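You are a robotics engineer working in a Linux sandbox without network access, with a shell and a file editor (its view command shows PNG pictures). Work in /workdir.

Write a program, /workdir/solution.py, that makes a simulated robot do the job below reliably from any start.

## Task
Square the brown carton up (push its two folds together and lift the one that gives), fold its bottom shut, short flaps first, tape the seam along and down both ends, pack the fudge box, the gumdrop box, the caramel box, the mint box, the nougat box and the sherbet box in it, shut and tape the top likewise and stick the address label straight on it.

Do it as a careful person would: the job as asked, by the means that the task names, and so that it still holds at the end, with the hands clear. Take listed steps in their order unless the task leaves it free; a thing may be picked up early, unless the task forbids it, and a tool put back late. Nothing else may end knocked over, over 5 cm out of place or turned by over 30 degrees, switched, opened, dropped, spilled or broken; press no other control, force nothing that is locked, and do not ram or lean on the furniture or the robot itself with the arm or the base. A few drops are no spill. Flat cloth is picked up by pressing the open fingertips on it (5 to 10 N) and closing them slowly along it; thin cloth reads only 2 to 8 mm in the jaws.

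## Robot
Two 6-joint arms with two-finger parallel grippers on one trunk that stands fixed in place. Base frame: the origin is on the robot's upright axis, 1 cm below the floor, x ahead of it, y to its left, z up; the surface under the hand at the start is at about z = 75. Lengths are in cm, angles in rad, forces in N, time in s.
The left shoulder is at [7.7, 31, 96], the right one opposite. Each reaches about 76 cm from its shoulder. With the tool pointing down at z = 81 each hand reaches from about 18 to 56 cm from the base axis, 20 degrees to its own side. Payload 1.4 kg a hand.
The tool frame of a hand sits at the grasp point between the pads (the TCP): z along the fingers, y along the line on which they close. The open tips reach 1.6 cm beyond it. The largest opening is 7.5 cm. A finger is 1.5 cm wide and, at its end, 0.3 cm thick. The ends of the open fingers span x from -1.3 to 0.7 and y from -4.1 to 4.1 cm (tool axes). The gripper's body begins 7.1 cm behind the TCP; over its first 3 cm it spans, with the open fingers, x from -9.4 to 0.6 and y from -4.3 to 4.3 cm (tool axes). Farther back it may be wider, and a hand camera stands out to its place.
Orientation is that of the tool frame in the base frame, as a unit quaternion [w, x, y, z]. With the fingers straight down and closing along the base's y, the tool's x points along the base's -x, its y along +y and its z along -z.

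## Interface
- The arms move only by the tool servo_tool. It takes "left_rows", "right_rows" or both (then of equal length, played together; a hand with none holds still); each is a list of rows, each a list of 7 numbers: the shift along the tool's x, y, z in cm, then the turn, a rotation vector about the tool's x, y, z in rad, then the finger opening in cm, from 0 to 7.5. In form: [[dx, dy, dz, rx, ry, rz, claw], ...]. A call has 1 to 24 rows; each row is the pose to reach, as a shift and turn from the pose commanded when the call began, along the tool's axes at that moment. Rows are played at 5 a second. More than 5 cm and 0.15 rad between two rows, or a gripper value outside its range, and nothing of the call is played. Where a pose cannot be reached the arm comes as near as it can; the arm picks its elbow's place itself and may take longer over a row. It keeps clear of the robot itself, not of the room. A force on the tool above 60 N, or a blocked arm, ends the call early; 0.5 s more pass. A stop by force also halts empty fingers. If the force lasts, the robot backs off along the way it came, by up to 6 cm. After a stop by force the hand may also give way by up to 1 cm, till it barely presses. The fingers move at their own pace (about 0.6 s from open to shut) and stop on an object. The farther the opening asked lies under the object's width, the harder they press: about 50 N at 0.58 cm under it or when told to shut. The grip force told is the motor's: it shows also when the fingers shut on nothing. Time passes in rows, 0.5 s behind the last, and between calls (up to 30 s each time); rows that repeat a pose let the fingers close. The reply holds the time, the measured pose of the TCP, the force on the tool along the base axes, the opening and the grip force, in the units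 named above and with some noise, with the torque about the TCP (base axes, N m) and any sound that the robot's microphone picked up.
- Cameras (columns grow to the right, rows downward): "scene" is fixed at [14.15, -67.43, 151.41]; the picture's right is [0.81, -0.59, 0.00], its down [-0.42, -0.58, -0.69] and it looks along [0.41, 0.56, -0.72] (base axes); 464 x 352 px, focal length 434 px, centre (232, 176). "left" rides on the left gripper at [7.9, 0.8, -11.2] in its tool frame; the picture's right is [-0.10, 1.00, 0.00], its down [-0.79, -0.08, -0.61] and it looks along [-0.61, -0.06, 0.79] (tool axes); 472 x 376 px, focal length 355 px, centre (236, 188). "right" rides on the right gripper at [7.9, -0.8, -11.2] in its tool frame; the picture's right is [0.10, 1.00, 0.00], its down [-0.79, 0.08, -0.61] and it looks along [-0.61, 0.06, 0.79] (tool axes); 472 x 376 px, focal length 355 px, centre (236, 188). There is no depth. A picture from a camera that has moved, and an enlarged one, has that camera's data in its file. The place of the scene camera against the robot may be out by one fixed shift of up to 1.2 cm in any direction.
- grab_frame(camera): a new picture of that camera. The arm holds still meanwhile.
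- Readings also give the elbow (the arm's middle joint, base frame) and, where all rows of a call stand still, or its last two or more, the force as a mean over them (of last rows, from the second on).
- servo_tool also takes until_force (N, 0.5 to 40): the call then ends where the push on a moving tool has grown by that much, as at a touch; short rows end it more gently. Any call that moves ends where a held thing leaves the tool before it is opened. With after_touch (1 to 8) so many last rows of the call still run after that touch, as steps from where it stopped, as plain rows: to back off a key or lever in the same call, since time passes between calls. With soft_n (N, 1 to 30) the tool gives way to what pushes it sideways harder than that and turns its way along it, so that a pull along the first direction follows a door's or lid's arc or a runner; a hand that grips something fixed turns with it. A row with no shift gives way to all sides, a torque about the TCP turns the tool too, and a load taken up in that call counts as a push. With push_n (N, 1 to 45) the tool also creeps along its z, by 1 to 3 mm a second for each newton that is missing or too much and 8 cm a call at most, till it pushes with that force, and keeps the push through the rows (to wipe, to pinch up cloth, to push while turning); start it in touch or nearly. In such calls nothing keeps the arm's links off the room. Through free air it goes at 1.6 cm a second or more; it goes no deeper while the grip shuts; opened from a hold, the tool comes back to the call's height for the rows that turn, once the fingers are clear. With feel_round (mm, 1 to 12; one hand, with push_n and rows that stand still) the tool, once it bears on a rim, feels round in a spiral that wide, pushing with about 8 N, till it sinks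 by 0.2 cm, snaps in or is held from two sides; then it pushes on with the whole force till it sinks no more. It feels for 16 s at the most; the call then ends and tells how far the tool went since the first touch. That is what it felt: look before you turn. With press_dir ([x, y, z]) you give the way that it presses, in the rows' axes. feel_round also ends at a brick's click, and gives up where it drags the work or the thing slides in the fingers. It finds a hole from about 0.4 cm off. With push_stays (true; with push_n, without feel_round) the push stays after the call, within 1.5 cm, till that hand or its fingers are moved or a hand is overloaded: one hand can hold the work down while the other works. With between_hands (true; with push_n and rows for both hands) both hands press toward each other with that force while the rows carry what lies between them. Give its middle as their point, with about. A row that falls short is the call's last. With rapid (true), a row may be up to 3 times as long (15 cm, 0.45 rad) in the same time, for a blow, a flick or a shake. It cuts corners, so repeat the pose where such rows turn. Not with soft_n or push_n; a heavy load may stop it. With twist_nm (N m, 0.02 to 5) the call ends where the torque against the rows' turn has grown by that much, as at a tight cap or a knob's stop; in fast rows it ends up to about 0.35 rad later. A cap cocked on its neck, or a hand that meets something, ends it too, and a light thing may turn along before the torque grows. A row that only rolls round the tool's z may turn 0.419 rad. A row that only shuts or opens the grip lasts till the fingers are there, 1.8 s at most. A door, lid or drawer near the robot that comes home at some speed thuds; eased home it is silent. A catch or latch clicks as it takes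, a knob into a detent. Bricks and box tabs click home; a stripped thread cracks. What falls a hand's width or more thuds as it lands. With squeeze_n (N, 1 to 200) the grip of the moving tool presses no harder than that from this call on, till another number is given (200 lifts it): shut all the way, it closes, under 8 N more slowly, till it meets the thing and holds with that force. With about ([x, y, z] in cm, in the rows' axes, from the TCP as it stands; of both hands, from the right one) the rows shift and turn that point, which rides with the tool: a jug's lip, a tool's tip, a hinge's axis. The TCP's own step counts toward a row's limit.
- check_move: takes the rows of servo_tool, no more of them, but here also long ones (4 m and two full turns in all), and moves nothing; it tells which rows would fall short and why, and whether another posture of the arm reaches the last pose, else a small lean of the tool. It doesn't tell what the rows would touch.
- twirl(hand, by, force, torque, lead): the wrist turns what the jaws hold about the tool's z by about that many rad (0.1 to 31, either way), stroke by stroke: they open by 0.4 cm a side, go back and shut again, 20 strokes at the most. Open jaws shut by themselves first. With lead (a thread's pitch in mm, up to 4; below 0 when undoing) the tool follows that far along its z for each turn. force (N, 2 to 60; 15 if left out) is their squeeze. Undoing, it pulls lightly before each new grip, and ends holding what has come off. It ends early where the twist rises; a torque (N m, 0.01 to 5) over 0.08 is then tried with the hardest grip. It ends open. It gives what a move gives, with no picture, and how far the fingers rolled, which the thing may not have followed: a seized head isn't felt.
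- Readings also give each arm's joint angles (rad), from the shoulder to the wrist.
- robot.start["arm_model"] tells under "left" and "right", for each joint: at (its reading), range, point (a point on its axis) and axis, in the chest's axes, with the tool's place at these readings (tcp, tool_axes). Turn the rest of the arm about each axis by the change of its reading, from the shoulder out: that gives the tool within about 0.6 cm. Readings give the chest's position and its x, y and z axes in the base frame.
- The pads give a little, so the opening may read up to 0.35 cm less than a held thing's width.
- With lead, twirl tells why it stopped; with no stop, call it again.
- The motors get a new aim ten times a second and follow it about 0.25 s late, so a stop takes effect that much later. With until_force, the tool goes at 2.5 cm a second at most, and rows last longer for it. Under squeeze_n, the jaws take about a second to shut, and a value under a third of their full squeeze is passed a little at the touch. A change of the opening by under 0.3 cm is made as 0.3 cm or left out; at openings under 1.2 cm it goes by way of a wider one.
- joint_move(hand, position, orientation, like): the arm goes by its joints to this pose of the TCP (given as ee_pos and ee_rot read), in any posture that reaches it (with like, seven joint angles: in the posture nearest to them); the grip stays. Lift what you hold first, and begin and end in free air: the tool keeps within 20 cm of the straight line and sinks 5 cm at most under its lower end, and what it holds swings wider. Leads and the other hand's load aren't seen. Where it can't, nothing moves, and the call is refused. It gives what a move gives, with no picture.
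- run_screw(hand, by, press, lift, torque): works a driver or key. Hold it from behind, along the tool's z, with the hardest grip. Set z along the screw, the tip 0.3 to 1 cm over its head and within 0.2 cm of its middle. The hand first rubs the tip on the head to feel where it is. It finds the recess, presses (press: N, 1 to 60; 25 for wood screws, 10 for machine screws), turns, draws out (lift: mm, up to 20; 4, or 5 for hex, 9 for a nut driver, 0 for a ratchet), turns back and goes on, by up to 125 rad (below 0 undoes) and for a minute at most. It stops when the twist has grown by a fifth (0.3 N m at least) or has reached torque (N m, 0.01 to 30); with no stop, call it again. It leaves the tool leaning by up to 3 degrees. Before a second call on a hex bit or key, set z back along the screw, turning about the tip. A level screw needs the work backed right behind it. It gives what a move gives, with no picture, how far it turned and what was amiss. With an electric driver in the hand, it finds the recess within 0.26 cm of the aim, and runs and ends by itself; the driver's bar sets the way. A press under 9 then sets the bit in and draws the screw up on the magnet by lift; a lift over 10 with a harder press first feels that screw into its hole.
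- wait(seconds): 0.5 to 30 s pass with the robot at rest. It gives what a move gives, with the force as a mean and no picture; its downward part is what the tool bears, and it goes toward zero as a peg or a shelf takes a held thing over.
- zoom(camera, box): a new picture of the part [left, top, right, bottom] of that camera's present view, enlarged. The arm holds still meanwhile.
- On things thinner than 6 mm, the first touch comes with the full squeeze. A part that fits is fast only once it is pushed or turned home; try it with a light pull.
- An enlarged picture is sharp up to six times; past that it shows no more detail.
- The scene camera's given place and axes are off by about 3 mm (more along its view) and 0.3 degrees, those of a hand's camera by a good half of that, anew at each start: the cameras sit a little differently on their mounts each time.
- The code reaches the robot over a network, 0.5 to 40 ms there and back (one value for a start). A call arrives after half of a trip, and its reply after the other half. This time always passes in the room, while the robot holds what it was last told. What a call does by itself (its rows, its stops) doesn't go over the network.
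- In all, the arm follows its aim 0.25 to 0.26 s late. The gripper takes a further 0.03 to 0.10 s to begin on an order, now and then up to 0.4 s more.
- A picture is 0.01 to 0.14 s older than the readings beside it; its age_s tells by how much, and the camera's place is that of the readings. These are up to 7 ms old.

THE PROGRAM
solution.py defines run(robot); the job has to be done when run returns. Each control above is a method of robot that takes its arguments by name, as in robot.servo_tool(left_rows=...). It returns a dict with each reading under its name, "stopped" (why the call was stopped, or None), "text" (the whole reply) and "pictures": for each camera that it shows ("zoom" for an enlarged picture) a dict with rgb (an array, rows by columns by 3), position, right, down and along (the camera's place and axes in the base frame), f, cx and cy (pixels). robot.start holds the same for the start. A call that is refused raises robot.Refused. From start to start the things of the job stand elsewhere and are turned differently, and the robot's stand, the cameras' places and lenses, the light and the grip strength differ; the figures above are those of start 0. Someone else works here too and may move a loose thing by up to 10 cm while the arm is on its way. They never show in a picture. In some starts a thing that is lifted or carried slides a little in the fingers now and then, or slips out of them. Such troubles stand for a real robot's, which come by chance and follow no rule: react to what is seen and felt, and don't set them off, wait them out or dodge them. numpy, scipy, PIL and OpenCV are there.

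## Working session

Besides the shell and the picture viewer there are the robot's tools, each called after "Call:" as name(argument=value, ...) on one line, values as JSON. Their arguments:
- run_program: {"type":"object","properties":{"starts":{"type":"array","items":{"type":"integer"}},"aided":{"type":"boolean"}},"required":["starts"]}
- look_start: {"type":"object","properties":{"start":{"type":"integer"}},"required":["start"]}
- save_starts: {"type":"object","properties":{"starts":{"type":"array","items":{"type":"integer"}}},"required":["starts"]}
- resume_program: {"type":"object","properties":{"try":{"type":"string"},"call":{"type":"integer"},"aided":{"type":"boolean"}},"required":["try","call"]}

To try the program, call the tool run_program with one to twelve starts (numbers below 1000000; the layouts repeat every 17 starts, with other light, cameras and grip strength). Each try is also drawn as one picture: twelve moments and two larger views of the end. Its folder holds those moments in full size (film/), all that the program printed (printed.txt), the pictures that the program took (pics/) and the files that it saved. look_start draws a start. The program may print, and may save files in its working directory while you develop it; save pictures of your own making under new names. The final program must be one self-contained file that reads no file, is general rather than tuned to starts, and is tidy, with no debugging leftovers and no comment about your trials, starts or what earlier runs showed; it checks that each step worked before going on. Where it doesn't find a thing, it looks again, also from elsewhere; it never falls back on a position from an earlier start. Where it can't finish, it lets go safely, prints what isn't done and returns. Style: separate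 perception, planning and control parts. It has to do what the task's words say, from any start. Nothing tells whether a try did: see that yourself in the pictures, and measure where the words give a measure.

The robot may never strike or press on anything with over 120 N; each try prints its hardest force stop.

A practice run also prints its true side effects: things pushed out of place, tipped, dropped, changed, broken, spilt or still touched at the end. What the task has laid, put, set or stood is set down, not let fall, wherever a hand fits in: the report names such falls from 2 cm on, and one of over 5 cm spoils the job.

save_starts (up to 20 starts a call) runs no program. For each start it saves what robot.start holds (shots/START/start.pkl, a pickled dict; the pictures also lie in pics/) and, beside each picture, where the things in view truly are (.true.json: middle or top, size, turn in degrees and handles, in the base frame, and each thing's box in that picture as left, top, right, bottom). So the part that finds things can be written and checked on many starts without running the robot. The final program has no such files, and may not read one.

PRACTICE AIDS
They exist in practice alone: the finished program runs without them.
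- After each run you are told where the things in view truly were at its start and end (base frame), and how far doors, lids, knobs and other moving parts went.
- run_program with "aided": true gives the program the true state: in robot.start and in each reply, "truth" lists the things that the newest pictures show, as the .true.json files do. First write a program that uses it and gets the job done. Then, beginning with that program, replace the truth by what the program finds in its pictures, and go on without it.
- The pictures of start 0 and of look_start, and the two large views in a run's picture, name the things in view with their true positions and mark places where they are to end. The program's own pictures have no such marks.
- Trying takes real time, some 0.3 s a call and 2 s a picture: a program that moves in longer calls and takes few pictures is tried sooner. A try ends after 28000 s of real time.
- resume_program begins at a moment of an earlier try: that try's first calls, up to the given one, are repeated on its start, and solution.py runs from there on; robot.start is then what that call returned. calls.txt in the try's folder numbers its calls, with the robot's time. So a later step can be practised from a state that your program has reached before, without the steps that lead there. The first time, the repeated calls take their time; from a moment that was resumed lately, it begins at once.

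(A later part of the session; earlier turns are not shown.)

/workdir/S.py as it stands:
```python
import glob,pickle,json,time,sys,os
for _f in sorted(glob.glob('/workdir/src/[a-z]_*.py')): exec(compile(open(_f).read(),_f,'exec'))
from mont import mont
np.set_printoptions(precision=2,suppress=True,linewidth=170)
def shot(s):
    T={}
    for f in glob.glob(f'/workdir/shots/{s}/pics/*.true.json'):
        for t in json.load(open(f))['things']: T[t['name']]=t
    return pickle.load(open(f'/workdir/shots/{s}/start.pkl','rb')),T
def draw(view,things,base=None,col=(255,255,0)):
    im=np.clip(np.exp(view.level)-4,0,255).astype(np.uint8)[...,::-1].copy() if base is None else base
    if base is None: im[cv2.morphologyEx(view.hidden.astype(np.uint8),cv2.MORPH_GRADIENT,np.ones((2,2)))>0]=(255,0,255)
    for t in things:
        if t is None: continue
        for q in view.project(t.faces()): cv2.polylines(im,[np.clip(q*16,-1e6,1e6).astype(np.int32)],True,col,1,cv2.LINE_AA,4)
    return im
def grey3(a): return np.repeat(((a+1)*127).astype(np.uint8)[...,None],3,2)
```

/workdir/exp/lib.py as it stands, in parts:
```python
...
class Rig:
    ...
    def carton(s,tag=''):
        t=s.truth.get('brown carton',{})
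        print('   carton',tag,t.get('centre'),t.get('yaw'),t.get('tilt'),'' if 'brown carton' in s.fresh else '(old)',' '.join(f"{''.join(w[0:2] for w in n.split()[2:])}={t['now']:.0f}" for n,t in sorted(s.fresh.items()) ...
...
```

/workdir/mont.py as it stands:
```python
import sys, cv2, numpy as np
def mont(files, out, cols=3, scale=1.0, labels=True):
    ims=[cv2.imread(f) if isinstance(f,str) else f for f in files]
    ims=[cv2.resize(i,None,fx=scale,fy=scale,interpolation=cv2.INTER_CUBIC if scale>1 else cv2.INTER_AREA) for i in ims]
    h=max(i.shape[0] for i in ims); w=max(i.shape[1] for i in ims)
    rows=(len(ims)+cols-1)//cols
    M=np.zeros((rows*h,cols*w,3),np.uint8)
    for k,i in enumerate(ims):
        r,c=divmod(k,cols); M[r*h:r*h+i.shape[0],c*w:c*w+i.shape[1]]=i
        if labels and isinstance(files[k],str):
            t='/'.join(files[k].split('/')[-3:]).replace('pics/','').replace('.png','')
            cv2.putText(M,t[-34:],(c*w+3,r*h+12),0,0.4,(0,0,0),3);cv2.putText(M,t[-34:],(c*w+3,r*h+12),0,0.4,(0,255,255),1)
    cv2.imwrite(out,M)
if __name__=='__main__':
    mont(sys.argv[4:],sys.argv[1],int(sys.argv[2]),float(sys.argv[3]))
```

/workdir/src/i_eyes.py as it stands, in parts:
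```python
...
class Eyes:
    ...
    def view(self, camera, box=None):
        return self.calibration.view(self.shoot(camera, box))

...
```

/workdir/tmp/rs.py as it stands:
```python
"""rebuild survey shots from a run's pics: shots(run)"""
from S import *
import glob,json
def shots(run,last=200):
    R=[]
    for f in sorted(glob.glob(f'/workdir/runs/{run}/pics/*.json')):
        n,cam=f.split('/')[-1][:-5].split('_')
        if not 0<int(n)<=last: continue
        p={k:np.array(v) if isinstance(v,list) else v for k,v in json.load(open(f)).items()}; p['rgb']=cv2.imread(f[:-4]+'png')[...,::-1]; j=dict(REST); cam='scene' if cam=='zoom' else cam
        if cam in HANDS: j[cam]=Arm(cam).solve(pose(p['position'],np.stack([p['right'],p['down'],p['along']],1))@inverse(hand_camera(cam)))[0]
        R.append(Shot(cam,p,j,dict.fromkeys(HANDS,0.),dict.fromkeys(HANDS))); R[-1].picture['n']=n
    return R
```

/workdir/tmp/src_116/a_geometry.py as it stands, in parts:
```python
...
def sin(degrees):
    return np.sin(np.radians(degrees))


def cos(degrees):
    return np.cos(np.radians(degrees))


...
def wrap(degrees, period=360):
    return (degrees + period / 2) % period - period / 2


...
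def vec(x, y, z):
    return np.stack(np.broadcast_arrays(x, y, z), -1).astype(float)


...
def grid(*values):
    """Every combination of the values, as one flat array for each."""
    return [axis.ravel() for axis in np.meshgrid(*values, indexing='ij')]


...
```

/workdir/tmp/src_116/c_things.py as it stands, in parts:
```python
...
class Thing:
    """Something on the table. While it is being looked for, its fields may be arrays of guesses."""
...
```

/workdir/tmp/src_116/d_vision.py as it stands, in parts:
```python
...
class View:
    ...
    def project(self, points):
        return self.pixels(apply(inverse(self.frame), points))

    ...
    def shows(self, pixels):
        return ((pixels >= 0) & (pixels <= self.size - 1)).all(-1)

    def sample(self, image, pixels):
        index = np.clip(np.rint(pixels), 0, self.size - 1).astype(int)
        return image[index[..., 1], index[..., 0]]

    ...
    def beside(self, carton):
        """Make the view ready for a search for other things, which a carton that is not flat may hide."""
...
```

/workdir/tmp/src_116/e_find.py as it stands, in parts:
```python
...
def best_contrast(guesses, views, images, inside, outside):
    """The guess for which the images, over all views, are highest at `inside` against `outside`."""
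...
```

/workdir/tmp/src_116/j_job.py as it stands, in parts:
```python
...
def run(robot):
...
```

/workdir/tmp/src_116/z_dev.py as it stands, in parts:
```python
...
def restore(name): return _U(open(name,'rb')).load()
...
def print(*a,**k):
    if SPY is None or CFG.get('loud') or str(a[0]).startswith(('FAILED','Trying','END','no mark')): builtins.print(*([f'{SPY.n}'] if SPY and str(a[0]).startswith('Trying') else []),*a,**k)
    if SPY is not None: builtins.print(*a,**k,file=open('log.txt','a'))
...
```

```bash
cd /workdir && export PYTHONPATH=$PYTHONPATH:.:tmp OMP_NUM_THREADS=1 OPENBLAS_NUM_THREADS=1; ./build; ls runs/116_start161 | grep -v "look\|mark\|dbg"; cat > tmp/q.py <<'E'
from S import *
import glob
for f in sorted(glob.glob('runs/11[56]*/mark0.pkl'))+['runs/116_start160/fail.pkl']:
    J=restore(f); T=None
    if isinstance(J,tuple): J,_,_,T=J
    b=J.place.board; t=(T or {}).get('leaflet')
    print(f[5:17],round(b.x,1),round(b.y,1),round(wrap(b.yaw)),'carton',J.place.carton.place.round(0)[:2], (t['centre'],t['size'],t['yaw'],round(t['centre'][0]-b.x,1)) if t else '')
E
python tmp/q.py; ./show find_edge plan_labelling Labeller
```

```text
calls.txt
fail.pkl
film
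film.png
log.txt
pics
plays.pkl
printed.txt
solution.py
115_start133 83.3 -4.8 2 carton [ 50. -11.] 
115_start140 73.2 -12.1 -2 carton [ 40. -18.] 
115_start142 72.5 -6.1 -2 carton [ 43. -12.] ([80.6, -0.9, 87.2], [42.0, 19.3, 26.5], -91.0, np.float64(8.1))
115_start145 80.9 -10.2 4 carton [ 47. -16.] ([89.2, -4.6, 86.7], [42.0, 19.3, 26.5], -87.0, np.float64(8.3))
115_start151 72.5 1.3 -2 carton [34. -5.] 
115_start152 74.2 -3.8 -14 carton [ 42. -10.] 
115_start153 80.3 -15.3 -4 carton [ 46. -21.] ([89.9, -5.7, 88.2], [42.0, 19.3, 26.5], -94.0, np.float64(9.6))
115_start154 80.5 -6.5 -6 carton [ 46. -12.] 
115_start155 66.8 -7.2 4 carton [ 33. -13.] ([74.4, 0.4, 87.9], [42.0, 19.3, 26.5], -88.0, np.float64(7.6))
115_start156 70.1 15.4 4 carton [51.  9.] ([79.2, 10.6, 88.1], [42.0, 19.3, 26.5], -85.0, np.float64(9.1))
115_start157 73.4 -11.8 -2 carton [ 40. -18.] ([82.7, -9.8, 88.0], [42.0, 19.3, 26.5], -92.0, np.float64(9.3))
116_start158 72.2 -4.5 0 carton [ 39. -10.] ([81.2, 1.6, 86.3], [42.0, 19.3, 26.5], -91.0, np.float64(9.0))
116_start159 71.7 -6.0 -2 carton [ 42. -12.] ([80.6, -0.9, 87.2], [42.0, 19.3, 26.5], -91.0, np.float64(8.9))
116_start161 66.3 -21.0 -6 carton [ 36. -27.] ([75.4, -17.9, 88.1], [42.0, 19.3, 26.5], -95.0, np.float64(9.1))
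116_start162 80.9 -10.1 4 carton [ 47. -16.] ([89.2, -4.6, 86.7], [42.0, 19.3, 26.5], -87.0, np.float64(8.3))
116_start163 78.6 -14.0 -6 carton [ 46. -20.] ([88.4, -8.6, 88.2], [42.0, 19.3, 26.5], -95.0, np.float64(9.8))
116_start164 63.6 -14.2 -4 carton [ 29. -20.] ([72.8, -13.0, 87.5], [42.0, 19.3, 26.5], -94.0, np.float64(9.2))
116_start165 68.0 -16.5 -6 carton [ 34. -22.] 
116_start166 74.1 -6.6 -6 carton [ 40. -13.] 
116_start167 83.3 -5.2 2 carton [ 50. -11.] 
116_start168 72.5 1.1 -2 carton [34. -5.] 
116_start169 74.3 -3.7 -14 carton [ 42. -10.] 
116_start160 44.9 -17.5 -4 carton [ 29. -23.] 
# e_find.py
def find_edge(start, yaw, distances, length, views):
    """A straight line on the table where it gets darker, going outward from `start` in the direction `yaw`."""
    distance, turn = grid(distances, range(-16, 17, 2))
    guesses = Thing(start[0] + distance * cos(yaw), start[1] + distance * sin(yaw), start[2], yaw + turn)
    along = np.linspace(-length / 2, length / 2, 24)
    return best_contrast(guesses, views, [4 * view.level[..., 1] for view in views],
                         vec(-0.8, along, 0), vec(0.8, along, 0))[0]
# g_plans.py
def plan_labelling(arms, place):
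    """The label as it is to lie beside the seam, the right hand's pinch at the feeder and there, and the left one's pin."""
    label, carton = place.label, place.carton
    tilt, slant, flip, turn, half = grid([20, 25, 30, 35], np.arange(-60, 61, 7.5), [0, 180], [0, 180], [-1, 1])
    x, y, _ = carton.point(0, half * 0.24 * carton.width, 0).T
    goals = Label(x, y, place.table, carton.yaw + turn, height=carton.top)
    picks, puts = label_pinch(label.face, tilt, slant, flip), label_pinch(goals.face, tilt, slant, flip)
    paths = [np.stack([pose(lying.way(along, 0, up)) @ pinch for along, up in ((-4.5, 0), (0, 0), (2, 8), (-4, 5))], 1)
             for lying, pinch in ((label, picks), (goals, shift(z=0.8) @ puts))]
    rooms = room_of(place, label).plus(label.blocks()[:1]), room_of(place)
    comfort = np.minimum(*(rate_paths(arms['right'], path, room, 0) for path, room in zip(paths, rooms)))
    merit = np.minimum(comfort, 0.15) - 0.006 * tilt - 0.002 * np.abs(slant)
    for spare, best in itertools.product((4, 2, 0), np.argsort(-merit)[:np.isfinite(merit).sum()]):
        middles, radii = arms['right'].swept(paths[1][best, [0, 1, 3]], 2)
        room = replace(room_of(place), balls=(middles, radii + spare * np.minimum(radii / 2, 1)))
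        with contextlib.suppress(NoWay):
            pin = plan_hold(arms['left'], apply(goals.face[best], LABEL_PIN * X), room, 8, 4)
            return goals.moved_to(goals.frame[best]), picks[best], puts[best], pin
    raise NoWay('there is no way to bring the label onto the carton')
# j_job.py
class Labeller(Worker):
    """Sticks the label on the carton's top. Its glue takes only where it is pressed."""
    DAB = 8

    def take_label(self, pick):
        hands, label = self.hands, self.place.label
        hands.grip(right=4)
        hands.travel('right', pose(label.way(-4.5, 0, 0)) @ pick, self.room())
        if not self.eyes.still_there(self.eyes.close_up(place_of(label.face), 30), label, lambda view: like_paper(view, label)):
            raise Trouble('the label has been moved')
        for pinch in pose(label.way([0, -0.4, -0.8], 0, 0)) @ pick:
            hands.move(right=pinch, step=1)
            hands.pinch('right')
            hands.wait(0.5)
            if hands.opening('right') < 0.2:
                return hands.move(right=peeling(label, pinch, [2, 4, 6, 9.5]), step=0.6)
            hands.grip(right=4)
        raise Trouble('the fingers catch on the label feeder')

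    def lay_label(self, goal, put):
        """Unroll it from its far end; gives it as it lies, and the pinch.

        It is looked at just before its middle touches and sticks, and laid anew if it is askew.
        """
        hands, tilt = self.hands, np.degrees(np.arccos(abs(put[2, 1])))
        touching = (LABEL_FREE - Label.LENGTH / 2) * sin(tilt)
        heights = [8.5, *np.linspace(6.2, touching + 0.8, 5)]
        self.give_way('left', [put])
        hands.travel('right', peeling(goal, put, heights[0] + 2), self.room().plus(self.place.carton.blocks(), spare=5), step=3)
        for tries_left in (3, 2, 1, 0):
            hands.move(right=peeling(goal, put, heights), step=0.6)
            label = goal
            with contextlib.suppress(Trouble):
                label = self.eyes.look_at_laid_label(replace(goal, height=goal.height + 0.5, bent=tilt))
            if label.is_near(goal, 1, 2.5) or not tries_left:
                break
            hands.move(right=peeling(goal, put, heights[::-1]), step=0.6)
            put = righted(hands.arm['right'], put, label, goal)
        hands.move(right=peeling(goal, put, 1), step=0.6)
        return goal.moved_to(label.frame), put

    def stick_label(self):
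        hands = self.hands
        self.eyes.look_at_carton()
        self.eyes.look_at_label()
        goal, pick, put, pin = plan_labelling(hands.arm, self.place)
        self.take_label(pick)
        label, pinch = self.lay_label(goal, put)
        self.hold_down('left', fingertip_at(label.point(LABEL_PIN, 0, label.height), pin), 8, 0, 4)
        hands.gap['right'], hands.pinching['right'] = 1.4, False
        tools = [blend(pinch, pose(place_of(pinch), put[:3, :3]), part) for part in (0, 0, 0, 0.6, 1, 1)]
        hands.move(right=pose(label.way([0, 0, 0, -2, -4, -4], 0, [1.3, 1.5, 1.5, 1.8, 2.5, 5])) @ tools, step=0.5)
        self.lift_off('left', 4)
        self.clear_hands()
        return self.eyes.look_at_laid_label(label)

    def press_label_on(self, label):
        """Dab it all over, away from where it already sticks and from its middle line outward; strokes would drag the carton."""
        hands = self.hands
        hand, tool = plan_dabbing(hands.arm, self.place, label, self.DAB)
        self.clear_hands()
        hands.grip(**{hand: 0})
        hands.travel(hand, fingertip_at(label.point(LABEL_PIN, 0, label.height + 4), tool), self.room())
        for across, way in zip((0, 1.1, 2.2, 3.2, -1.1, -2.2, -3.2), itertools.cycle((1, -1))):
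            tools = fingertip_at(label.point(way * np.linspace(5.1, -5.1, 10), across, label.height), tool)
            above, pressed = shift(z=2) @ tools, hands.pressing(hand, tools, -self.DAB * UP)
            hands.move(**{hand: np.stack([above, pressed, pressed, pressed, above], 1)}, step=1.3)
        hands.draw_back(hand, 4, UP)

    def label(self):
        label = self.persist(self.stick_label)
        on_carton = inverse(self.place.carton.frame) @ label.frame
        self.persist(lambda: self.press_label_on(label))
        carton = self.eyes.look_at_carton()
        label = self.eyes.look_at_laid_label(label.moved_to(carton.frame @ on_carton))
        if abs(wrap(label.yaw - carton.yaw, 180)) > 6:
            raise Trouble('the label is askew')
```

```bash
cd /workdir && export PYTHONPATH=$PYTHONPATH:.:tmp OMP_NUM_THREADS=1 OPENBLAS_NUM_THREADS=1; cat > tmp/q.py <<'E'
from S import *
from rs import shots
J=restore('runs/116_start160/fail.pkl'); P=J.place; cal=J.eyes.calibration
V=[cal.view(s).beside(P.carton) for s in shots('116_start160',70)]
x,y=np.meshgrid(np.arange(85,30,-.33),np.arange(20,-55,-.33),indexing='ij'); pts=vec(x,y,P.table); ims=[]
for v in V:
    p=v.project(pts.reshape(-1,3)); ok=v.shows(p)&~v.sample(v.hidden,p)
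    im=(np.clip(np.exp(v.sample(v.level,p))-4,0,255)*ok[:,None]).reshape(pts.shape)[...,::-1].astype(np.uint8)
    if ok.mean()>.15: ims.append(im)
ims+=[ims[0]*0]*(-len(ims)%6)
cv2.imwrite('tmp/m.png',np.vstack([np.hstack(ims[i:i+6]) for i in range(0,len(ims),6)]))
E
python tmp/q.py
```

```text
(no output)
```

View /workdir/tmp/m.png

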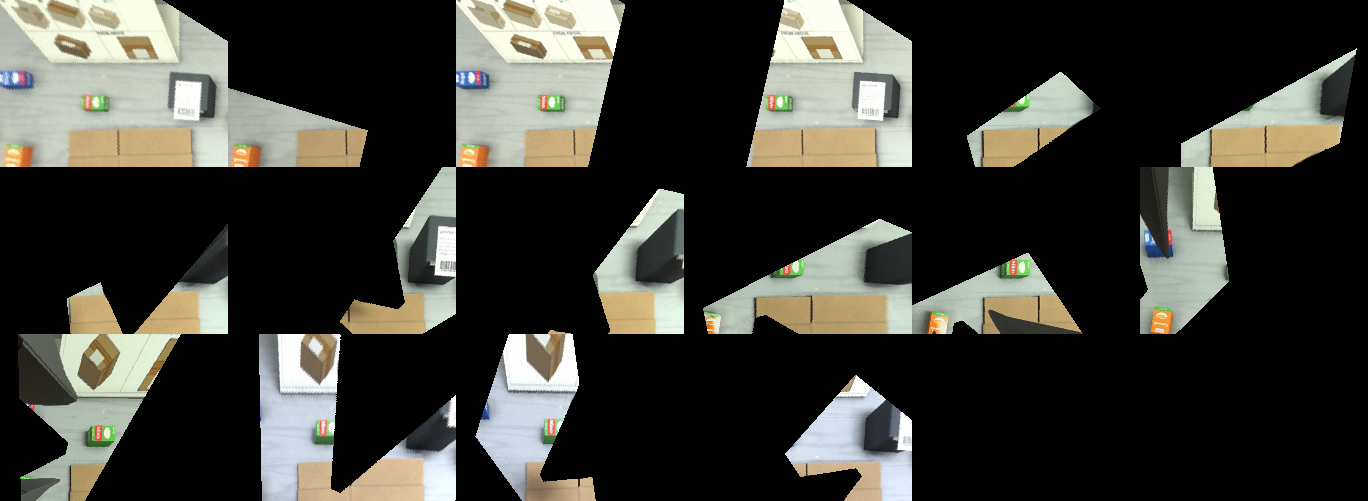

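```bash
cd /workdir && export PYTHONPATH=$PYTHONPATH:.:tmp OMP_NUM_THREADS=1 OPENBLAS_NUM_THREADS=1; sed -n 52,63p src/d_vision.py; grep -n "def view" -A22 src/d_w_calib.py; ./show shoot; cat rs.py tmp/rs.py 2>/dev/null | head -24
```

```text
    def lattice(self, step=1):
        return np.dstack(np.meshgrid(np.arange(0, self.size[0], step), np.arange(0, self.size[1], step)))

    def hide(self, middles, radii):
        mask = self.hidden.astype(np.uint8)
        for seen, radius in zip(apply(inverse(self.frame), middles), radii):
            if seen[2] > 2 * radius:
                size = self.focal * radius * norm(seen) / seen[2] ** 2
                cv2.circle(mask, np.rint(self.pixels(seen)).astype(int).tolist(), int(size), 1, -1)
        self.hidden = mask > 0

40:    def view(self, shot):
41-        view = View(shot.picture, self.camera(shot))
42-        unlearnt = np.median(view.tint, (0, 1)), view.brown, view.table_light
43-        view.grey, view.brown, view.table_light = self.colours.get(shot.camera, unlearnt)
44-        view.tint -= view.grey
45-        coarse = view.lattice(4)
46-        mask = beyond_outline(apply(inverse(view.frame), PEDESTAL.faces()), view.rays(coarse.reshape(-1, 2))) < 0.015
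47-        mask = cv2.resize(mask.reshape(coarse.shape[:2]).astype(np.uint8), view.size.tolist())
48-        if shot.camera in HANDS:
49-            mask[int(0.8 * view.size[1]):] = 1
50-            for side in (-1, 1):
51-                finger = (FINGER_OUTLINE + [0, shot.gaps[shot.camera] / 2, 0]) * [1, side, 1]
52-                pixels = view.pixels(apply(inverse(hand_camera(shot.camera)), finger))
53-                cv2.fillConvexPoly(mask, cv2.convexHull(pixels.astype(np.int32)), 1)
54-            mask = cv2.dilate(mask, np.ones((11, 11)))
55-        view.hidden = mask > 0
56-        for hand in HANDS:
57-            middles, radii = self.arm(hand).balls(shot.joints[hand], shot.gaps[hand], shot.loads[hand])
58-            count = len(radii) - (len(HAND_BALLS) + 2 * len(FINGER_BALLS)) * (hand == shot.camera)
59-            casing = self.arm(hand).casing(shot.joints[hand])
60-            view.hide(np.vstack([casing, middles[:count]]), np.r_[[4.3] * len(casing), radii[:count]] + 1.2)
61-        return view
62-
# i_eyes.py
    def shoot(self, camera, box=None):
        hands = self.hands
        if box is None:
            picture = hands.call('grab_frame', camera=camera)['pictures'][camera]
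        else:
            picture = hands.call('zoom', camera=camera, box=[int(side) for side in box])['pictures']['zoom']
        return Shot(camera, picture, {hand: hands.joints(hand) for hand in HANDS},
                    {hand: hands.opening(hand) for hand in HANDS}, dict(hands.load))
"""rebuild survey shots from a run's pics: shots(run)"""
from S import *
import glob,json
def shots(run,last=200):
    R=[]
    for f in sorted(glob.glob(f'/workdir/runs/{run}/pics/*.json')):
        n,cam=f.split('/')[-1][:-5].split('_')
        if not 0<int(n)<=last: continue
        p={k:np.array(v) if isinstance(v,list) else v for k,v in json.load(open(f)).items()}; p['rgb']=cv2.imread(f[:-4]+'png')[...,::-1]; j=dict(REST); cam='scene' if cam=='zoom' else cam
        if cam in HANDS: j[cam]=Arm(cam).solve(pose(p['position'],np.stack([p['right'],p['down'],p['along']],1))@inverse(hand_camera(cam)))[0]
        R.append(Shot(cam,p,j,dict.fromkeys(HANDS,0.),dict.fromkeys(HANDS))); R[-1].picture['n']=n
    return R
```

```bash
cd /workdir && ls && wc -l src/* solution.py && ./show find_edge find_edges best_contrast
```

```text
S.py
__pycache__
build
dev.json
dm
dry.py
dry2.py
dryr.py
dv.py
ed.py
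exp
fake.py
lg
lk.py
mk
mont.py
pics
runs
shots
show
solution.py
src
start0
tmp
   163 src/a_geometry.py
   145 src/b_arm.py
   264 src/c_things.py
   234 src/d_vision.py
   100 src/d_w_calib.py
   248 src/e_find.py
   174 src/f_planning.py
   568 src/g_plans.py
   200 src/h_control.py
   279 src/i_eyes.py
  1016 src/j_job.py
   166 src/z_dev.py
  3557 solution.py
  7114 total
# e_find.py
def find_edge(start, yaw, distances, length, views):
    """A straight line on the table where it gets darker, going outward from `start` in the direction `yaw`."""
    distance, turn = grid(distances, range(-16, 17, 2))
    guesses = Thing(start[0] + distance * cos(yaw), start[1] + distance * sin(yaw), start[2], yaw + turn)
    along = np.linspace(-length / 2, length / 2, 24)
    return best_contrast(guesses, views, [4 * view.level[..., 1] for view in views],
                         vec(-0.8, along, 0), vec(0.8, along, 0))[0]
# i_eyes.py
    def find_edges(self, views):
        place, middle = self.place, self.place.carton.place
        leftmost, rightmost = max(box.y for box in place.boxes.values()) - middle[1], middle[1] - place.gun.y
        place.edges = [find_edge(middle + 10 * X, 90, leftmost + np.arange(4, 35, 0.7), 50, views),
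                       find_edge(middle + 10 * X, -90, rightmost + np.arange(4, 40, 0.7), 50, views),
                       find_edge(middle, 180, np.arange(13, 30, 0.7), 90, views)]
# e_find.py
def best_contrast(guesses, views, images, inside, outside):
    """The guess for which the images, over all views, are highest at `inside` against `outside`."""
    points = apply(guesses.frame, np.vstack([inside, outside])).astype(np.float32)
    total, count = np.zeros((2, len(points)))
    for view, image in zip(views, images):
        pixels = view.project(points)
        values = np.where(view.shows(pixels), view.sample(np.where(view.hidden, np.nan, image), pixels), np.nan)
        steps = np.clip(values[:, :len(inside)] - values[:, len(inside):], -1, 1)
        total, count = total + np.nansum(steps, 1), count + np.isfinite(steps).sum(1)
    contrast = total / (count + 0.25 * len(inside) * np.sqrt(len(views)))
    best = (contrast * np.sqrt(count)).argmax()
    return guesses.moved_to(guesses.frame[best]), contrast[best]
```

```bash
cd /workdir && ./show survey plan_labelling
```

```text
# i_eyes.py
    def survey(self):
        """Calibrate the arms and cameras on the flat carton, then find everything else."""
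        hands, place, calibration = self.hands, self.place, self.calibration
        for hand in HANDS:
            hands.travel(hand, REST[hand], Room(84))
        hands.grip(left=0, right=0)
        carton = self.find_carton_roughly()
        room = Room(carton.table + 7, (Block(shift(carton.x + 54, 0, 100), vec(30, 100, 60)),))
        width, height = self.overview.size
        shots = [self.shoot('scene', [left * width, top * height, (left + 0.6) * width, (top + 0.6) * height])
                 for left, top in zip(*grid([0, 0.4], [0, 0.4]))]
        sides = []
        for hand in HANDS:
            side = SIDE[hand]
            corners = [(17, 10), (17, -10), (-17, 10), (-17, -10), (17, 10), (17, -10), (-10, 0), (10, 0), (0, 0)]
            shots += self.tour(hand, [carton.point(side * along, across, 0) for along, across in corners], (25, 45), room)
            beside = [(-7, 30), (8, 28), (20, 18), (-2, 42), (14, 40)]
            hands.grip(**{hand: OPEN})
            sides += self.tour(hand, [carton.place + [ahead, -side * out, 0] for ahead, out in beside], (33, 48), room)
            hands.travel(hand, REST[hand], room)
        place.carton, miss = calibration.fit(shots, carton)
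        if miss > 0.25:
            raise Trouble('the cameras do not agree on where the carton lies')
        hands.arm = {hand: calibration.arm(hand) for hand in HANDS}
        views = [calibration.view(shot).beside(place.carton) for shot in shots + sides]
        front = find_edge(place.carton.place + 6 * Y, 180, -np.arange(16, 45, 0.7), 40, views)
        place.board = Board(front.x, front.y, front.table, front.yaw + 180)
        for ahead, out in ((0, 30), (20, 25), (-10, 40), (10, 50)):
            missing = self.find_things(views)
            for hand in {'left' if name in BOXES else 'right' for name in missing}:
                targets = [carton.place + [ahead + step, -SIDE[hand] * out, 0] for step in (-8, 8)]
                views += [calibration.view(shot).beside(place.carton) for shot in self.tour(hand, targets, (30, 55), room)]
            if not missing:
                return self.find_edges(views)
        raise Trouble('not found: ' + ', '.join(missing))
# j_job.py
    def survey(self):
        self.eyes.survey()
        self.spot, self.top_spot = (plan_closing_spot(self.hands.arm, self.place, upright) for upright in (False, True))
        self.packing_spot = plan_packing_spot(self.hands.arm, self.place)
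# g_plans.py
def plan_labelling(arms, place):
    """The label as it is to lie beside the seam, the right hand's pinch at the feeder and there, and the left one's pin."""
    label, carton = place.label, place.carton
    tilt, slant, flip, turn, half = grid([20, 25, 30, 35], np.arange(-60, 61, 7.5), [0, 180], [0, 180], [-1, 1])
    x, y, _ = carton.point(0, half * 0.24 * carton.width, 0).T
    goals = Label(x, y, place.table, carton.yaw + turn, height=carton.top)
    picks, puts = label_pinch(label.face, tilt, slant, flip), label_pinch(goals.face, tilt, slant, flip)
    paths = [np.stack([pose(lying.way(along, 0, up)) @ pinch for along, up in ((-4.5, 0), (0, 0), (2, 8), (-4, 5))], 1)
             for lying, pinch in ((label, picks), (goals, shift(z=0.8) @ puts))]
    rooms = room_of(place, label).plus(label.blocks()[:1]), room_of(place)
    comfort = np.minimum(*(rate_paths(arms['right'], path, room, 0) for path, room in zip(paths, rooms)))
    merit = np.minimum(comfort, 0.15) - 0.006 * tilt - 0.002 * np.abs(slant)
    for spare, best in itertools.product((4, 2, 0), np.argsort(-merit)[:np.isfinite(merit).sum()]):
        middles, radii = arms['right'].swept(paths[1][best, [0, 1, 3]], 2)
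        room = replace(room_of(place), balls=(middles, radii + spare * np.minimum(radii / 2, 1)))
        with contextlib.suppress(NoWay):
            pin = plan_hold(arms['left'], apply(goals.face[best], LABEL_PIN * X), room, 8, 4)
            return goals.moved_to(goals.frame[best]), picks[best], puts[best], pin
    raise NoWay('there is no way to bring the label onto the carton')
```

```bash
cd /workdir && ./show beside may_be_carton Board Label label_pinch find_things room_of; cat tmp/rs.py; cat S.py
```

```text
# d_vision.py
    def beside(self, carton):
        """Make the view ready for a search for other things, which a carton that is not flat may hide."""
        seen = apply(inverse(self.frame), carton.faces())
        mask = beyond_outline(seen, self.rays(self.lattice()).reshape(-1, 3)) < 1 / norm(seen).mean()
        self.may_be_carton = mask.reshape(self.hidden.shape)
        if carton.corner > 8:
            ground = apply(inverse(self.frame), self.on_level(self.lattice().reshape(-1, 2), carton.table + 1))
            self.hidden = self.hidden | (cv2.dilate(covered(seen, ground).reshape(self.hidden.shape).astype(np.uint8), np.ones((9, 9))) > 0)
        return self
# c_things.py
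class Board(Thing):
    """The leaning board with the instructions. Its frame is on its front edge, x away from the robot."""

    def blocks(self):
        return [Block(self.frame @ rot_y(28) @ shift(10, 0, 15), vec(10, 26, 15)),
                Block(self.frame @ shift(30, 0, 40), vec(10, 90, 40))]
# c_things.py
class Label(Thing):
    """The label, with x along it away from the end that overhangs its feeder. That end may be bent up."""
    height: float = 7.5
    bent: float = 0.
    LENGTH, WIDTH = 11.4, 7.6

    face = property(lambda self: self.frame @ shift(z=self.height))

    def blocks(self):
        """The feeder, and the label on it."""
        return [Block(self.frame @ shift(2.6, 0, self.height / 2), vec(5.9, 6, self.height / 2)),
                Block(self.face, vec(self.LENGTH / 2, self.WIDTH / 2, 0.5))]

    def faces(self):
        halves = self.face @ shift(self.LENGTH / 4), self.face @ rot_y(self.bent) @ shift(-self.LENGTH / 4)
        return apply(np.stack(np.broadcast_arrays(*halves), -3), rectangle(self.LENGTH / 2, self.WIDTH))
# g_plans.py
def label_pinch(face, tilt, slant, flip):
    """The tool with a label's end between its pads, bent up by the tilt."""
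    tip = fingertip_at(vec(0, -1.6 * sin(slant), 0), rot_z(slant) @ rot_y(90) @ rot_z(90 + flip))
    return face @ shift(Label.LENGTH / 2 - LABEL_FREE) @ rot_y(tilt) @ tip
# i_eyes.py
    def find_things(self, views):
        """Look for what is not found yet; gives the names of what is still missing."""
        place, (x, y, table) = self.place, self.place.carton.place
        place.gun = place.gun or find_gun(Gun(x - 13, y - 40, table, 0), 21, 60, views)
        place.label = place.label or find_label(Label(x + 20, y - 28, table, 0), 18, views)
        for name in sorted(set(BOXES) - set(place.boxes), key=PLAINEST_FIRST.index):
            box = find_box(name, Box(x + 5, y + 25, table, 0), 36, views, place.things())
            if box:
                place.boxes[name] = box
        found = {'tape gun': place.gun, 'label': place.label, **dict.fromkeys(BOXES), **place.boxes}
        return [name for name, thing in found.items() if not thing]
# f_planning.py
def room_of(place, *without):
    return Room(place.table, tuple(block for thing in place.things(*without) for block in thing.blocks()))
"""rebuild survey shots from a run's pics: shots(run)"""
from S import *
import glob,json
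def shots(run,last=200):
    R=[]
    for f in sorted(glob.glob(f'/workdir/runs/{run}/pics/*.json')):
        n,cam=f.split('/')[-1][:-5].split('_')
        if not 0<int(n)<=last: continue
        p={k:np.array(v) if isinstance(v,list) else v for k,v in json.load(open(f)).items()}; p['rgb']=cv2.imread(f[:-4]+'png')[...,::-1]; j=dict(REST); cam='scene' if cam=='zoom' else cam
        if cam in HANDS: j[cam]=Arm(cam).solve(pose(p['position'],np.stack([p['right'],p['down'],p['along']],1))@inverse(hand_camera(cam)))[0]
        R.append(Shot(cam,p,j,dict.fromkeys(HANDS,0.),dict.fromkeys(HANDS))); R[-1].picture['n']=n
    return R
import glob,pickle,json,time,sys,os
for _f in sorted(glob.glob('/workdir/src/[a-z]_*.py')): exec(compile(open(_f).read(),_f,'exec'))
from mont import mont
np.set_printoptions(precision=2,suppress=True,linewidth=170)
def shot(s):
    T={}
    for f in glob.glob(f'/workdir/shots/{s}/pics/*.true.json'):
        for t in json.load(open(f))['things']: T[t['name']]=t
    return pickle.load(open(f'/workdir/shots/{s}/start.pkl','rb')),T
def draw(view,things,base=None,col=(255,255,0)):
    im=np.clip(np.exp(view.level)-4,0,255).astype(np.uint8)[...,::-1].copy() if base is None else base
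    if base is None: im[cv2.morphologyEx(view.hidden.astype(np.uint8),cv2.MORPH_GRADIENT,np.ones((2,2)))>0]=(255,0,255)
    for t in things:
        if t is None: continue
        for q in view.project(t.faces()): cv2.polylines(im,[np.clip(q*16,-1e6,1e6).astype(np.int32)],True,col,1,cv2.LINE_AA,4)
    return im
def grey3(a): return np.repeat(((a+1)*127).astype(np.uint8)[...,None],3,2)
```

```bash
cd /workdir && ./show Labeller rate_paths plan_hold; cat tmp/sr.py
```

```text
# j_job.py
class Labeller(Worker):
    """Sticks the label on the carton's top. Its glue takes only where it is pressed."""
    DAB = 8

    def take_label(self, pick):
        hands, label = self.hands, self.place.label
        hands.grip(right=4)
        hands.travel('right', pose(label.way(-4.5, 0, 0)) @ pick, self.room())
        if not self.eyes.still_there(self.eyes.close_up(place_of(label.face), 30), label, lambda view: like_paper(view, label)):
            raise Trouble('the label has been moved')
        for pinch in pose(label.way([0, -0.4, -0.8], 0, 0)) @ pick:
            hands.move(right=pinch, step=1)
            hands.pinch('right')
            hands.wait(0.5)
            if hands.opening('right') < 0.2:
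                return hands.move(right=peeling(label, pinch, [2, 4, 6, 9.5]), step=0.6)
            hands.grip(right=4)
        raise Trouble('the fingers catch on the label feeder')

    def lay_label(self, goal, put):
        """Unroll it from its far end; gives it as it lies, and the pinch.

        It is looked at just before its middle touches and sticks, and laid anew if it is askew.
        """
        hands, tilt = self.hands, np.degrees(np.arccos(abs(put[2, 1])))
        touching = (LABEL_FREE - Label.LENGTH / 2) * sin(tilt)
        heights = [8.5, *np.linspace(6.2, touching + 0.8, 5)]
        self.give_way('left', [put])
        hands.travel('right', peeling(goal, put, heights[0] + 2), self.room().plus(self.place.carton.blocks(), spare=5), step=3)
        for tries_left in (3, 2, 1, 0):
            hands.move(right=peeling(goal, put, heights), step=0.6)
            label = goal
            with contextlib.suppress(Trouble):
                label = self.eyes.look_at_laid_label(replace(goal, height=goal.height + 0.5, bent=tilt))
            if label.is_near(goal, 1, 2.5) or not tries_left:
                break
            hands.move(right=peeling(goal, put, heights[::-1]), step=0.6)
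            put = righted(hands.arm['right'], put, label, goal)
        hands.move(right=peeling(goal, put, 1), step=0.6)
        return goal.moved_to(label.frame), put

    def stick_label(self):
        hands = self.hands
        self.eyes.look_at_carton()
        self.eyes.look_at_label()
        goal, pick, put, pin = plan_labelling(hands.arm, self.place)
        self.take_label(pick)
        label, pinch = self.lay_label(goal, put)
        self.hold_down('left', fingertip_at(label.point(LABEL_PIN, 0, label.height), pin), 8, 0, 4)
        hands.gap['right'], hands.pinching['right'] = 1.4, False
        tools = [blend(pinch, pose(place_of(pinch), put[:3, :3]), part) for part in (0, 0, 0, 0.6, 1, 1)]
        hands.move(right=pose(label.way([0, 0, 0, -2, -4, -4], 0, [1.3, 1.5, 1.5, 1.8, 2.5, 5])) @ tools, step=0.5)
        self.lift_off('left', 4)
        self.clear_hands()
        return self.eyes.look_at_laid_label(label)

    def press_label_on(self, label):
        """Dab it all over, away from where it already sticks and from its middle line outward; strokes would drag the carton."""
        hands = self.hands
        hand, tool = plan_dabbing(hands.arm, self.place, label, self.DAB)
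        self.clear_hands()
        hands.grip(**{hand: 0})
        hands.travel(hand, fingertip_at(label.point(LABEL_PIN, 0, label.height + 4), tool), self.room())
        for across, way in zip((0, 1.1, 2.2, 3.2, -1.1, -2.2, -3.2), itertools.cycle((1, -1))):
            tools = fingertip_at(label.point(way * np.linspace(5.1, -5.1, 10), across, label.height), tool)
            above, pressed = shift(z=2) @ tools, hands.pressing(hand, tools, -self.DAB * UP)
            hands.move(**{hand: np.stack([above, pressed, pressed, pressed, above], 1)}, step=1.3)
        hands.draw_back(hand, 4, UP)

    def label(self):
        label = self.persist(self.stick_label)
        on_carton = inverse(self.place.carton.frame) @ label.frame
        self.persist(lambda: self.press_label_on(label))
        carton = self.eyes.look_at_carton()
        label = self.eyes.look_at_laid_label(label.moved_to(carton.frame @ on_carton))
        if abs(wrap(label.yaw - carton.yaw, 180)) > 6:
            raise Trouble('the label is askew')
# f_planning.py
def rate_paths(arm, paths, rooms, gap, touching=2, load=None):
    """Comfort of each path of tool poses: its joint margin, or less where it passes close to a thing.

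    `rooms` is one room, or one for each pose. The last `touching` balls of the fingers may touch.
    """
    joints, margins = arm.solve(paths)
    comfort = np.minimum(margins.min(-1), 0.35)
    comfort[np.abs(np.diff(joints, axis=-2, prepend=joints[:, :1])).max((-1, -2)) > 2] = -1
    for index in range(paths.shape[1]):
        room = rooms[index] if isinstance(rooms, list) else rooms
        alive = comfort > 0
        if not alive.any():
            break
        clearances = room.clearances(*arm.balls(joints[alive, index], gap, load))[:, :-touching or None]
        comfort[alive] = np.minimum(comfort[alive], 0.15 + 0.2 * clearances.min(-1))
    return np.where(comfort > 0, comfort, -np.inf)
# f_planning.py
def plan_hold(arm, point, room, force, height, least=0.):
    """The pose in which a shut fingertip presses down on the point, after it has come down from the height."""
    return plan_touch(arm, [pose(point), pose(point + height * UP)], room, -force * UP, least=least)[0]
"""regression of the survey's box search over saved runs"""
from S import *
import S,sys,glob,time
from rs import shots
from multiprocessing import Pool
def one(run):
    try: job=restore(f'runs/{run}/mark0.pkl')[0]
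    except Exception as e: return run,'nomark'
    P=job.place; cal=job.eyes.calibration; old=dict(P.boxes); P.boxes.clear()
    last=int(open(f'runs/{run}/log.txt').read().split('#0')[1].split('@')[1].split()[0])
    views=[cal.view(s).beside(P.carton) for s in shots(run,last)]
    if not views: return run,'nopics'
    miss=job.eyes.find_things(views)
    return run,miss,{n:(round(float(norm(b.place-old[n].place)),1),round(float(wrap(b.yaw-old[n].yaw,180))),b.size.round(1).tolist()) for n,b in P.boxes.items() if norm(b.place-old[n].place)>0.6 or abs(wrap(b.yaw-old[n].yaw,180))>6 or b.size[2]>b.size[1]}
runs={}
for f in sorted(glob.glob('runs/09[2-9]*/mark0.pkl')+glob.glob('runs/1*/mark0.pkl')): r=f.split('/')[1]; runs[r.split('_')[1]]=r
with Pool(2) as p: R=p.map(one,list(runs.values()),1)
print(len(R)); [print(r) for r in R if r[1] or r[2]]
```

```bash
cd /workdir && export PYTHONPATH=$PYTHONPATH:.:tmp OMP_NUM_THREADS=1 OPENBLAS_NUM_THREADS=1 && cat > tmp/bd.py <<'EOF'
"""board edge with carton pixels ignored, over saved runs"""
from S import *
import S,sys,glob,time
from rs import shots
from multiprocessing import Pool
def edge(start,yaw,distances,length,views,mask):
    distance, turn = grid(distances, range(-16, 17, 2))
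    guesses = Thing(start[0] + distance * cos(yaw), start[1] + distance * sin(yaw), start[2], yaw + turn)
    along = np.linspace(-length / 2, length / 2, 24)
    return best_contrast(guesses, views, [np.where(view.may_be_carton & mask, np.nan, 4 * view.level[..., 1]) for view in views], vec(-0.8, along, 0), vec(0.8, along, 0))
def one(run):
    try: job,_,_,T=restore(f'runs/{run}/mark0.pkl'); last=int(open(f'runs/{run}/log.txt').read().split('#0')[1].split('@')[1].split()[0])
    except Exception as e: job=restore(f'runs/{run}/fail.pkl'); T=None; last=200
    P=job.place; cal=job.eyes.calibration
    views=[cal.view(s).beside(P.carton) for s in shots(run,last)]
    if not views: return run,'nopics'
    out=[]
    for m in (False,True):
        e,c=edge(P.carton.place + 6 * Y, 180, -np.arange(16, 45, 0.7), 40, views,m)
        out.append((round(float(e.x),1),round(float(e.x-P.carton.x),1),float(e.yaw),round(float(c),2)))
    return run,int(run.split('start')[1])%17,out
runs={}
for f in sorted(glob.glob('runs/11[2-9]*/log.txt')): r=f.split('/')[1]; runs[r.split('_')[1]]=r
with Pool(2) as p: R=p.map(one,list(runs.values()),1)
[print(r) for r in sorted(R,key=lambda r:str(r[1]))]
EOF
time python tmp/bd.py
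```

```text
multiprocessing.pool.RemoteTraceback: 
"""
Traceback (most recent call last):
  File "/workdir/tmp/bd.py", line 12, in one
    try: job,_,_,T=restore(f'runs/{run}/mark0.pkl'); last=int(open(f'runs/{run}/log.txt').read().split('#0')[1].split('@')[1].split()[0])
                   ~~~~~~~^^^^^^^^^^^^^^^^^^^^^^^^^
  File "/workdir/src/z_dev.py", line 79, in restore
    def restore(name): return _U(open(name,'rb')).load()
                                 ~~~~^^^^^^^^^^^
FileNotFoundError: [Errno 2] No such file or directory: 'runs/114_start126/mark0.pkl'

During handling of the above exception, another exception occurred:

Traceback (most recent call last):
  File "/workdir/tmp/bd.py", line 13, in one
    except Exception as e: job=restore(f'runs/{run}/fail.pkl'); T=None; last=200
                               ~~~~~~~^^^^^^^^^^^^^^^^^^^^^^^^
  File "/workdir/src/z_dev.py", line 79, in restore
    def restore(name): return _U(open(name,'rb')).load()
                                 ~~~~^^^^^^^^^^^
FileNotFoundError: [Errno 2] No such file or directory: 'runs/114_start126/fail.pkl'
"""

The above exception was the direct cause of the following exception:

Traceback (most recent call last):
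  File "/workdir/tmp/bd.py", line 24, in <module>
    with Pool(2) as p: R=p.map(one,list(runs.values()),1)
                         ~~~~~^^^^^^^^^^^^^^^^^^^^^^^^^^^
FileNotFoundError: [Errno 2] No such file or directory: 'runs/114_start126/fail.pkl'

real	0m17.075s
user	0m31.150s
sys	0m1.594s
```

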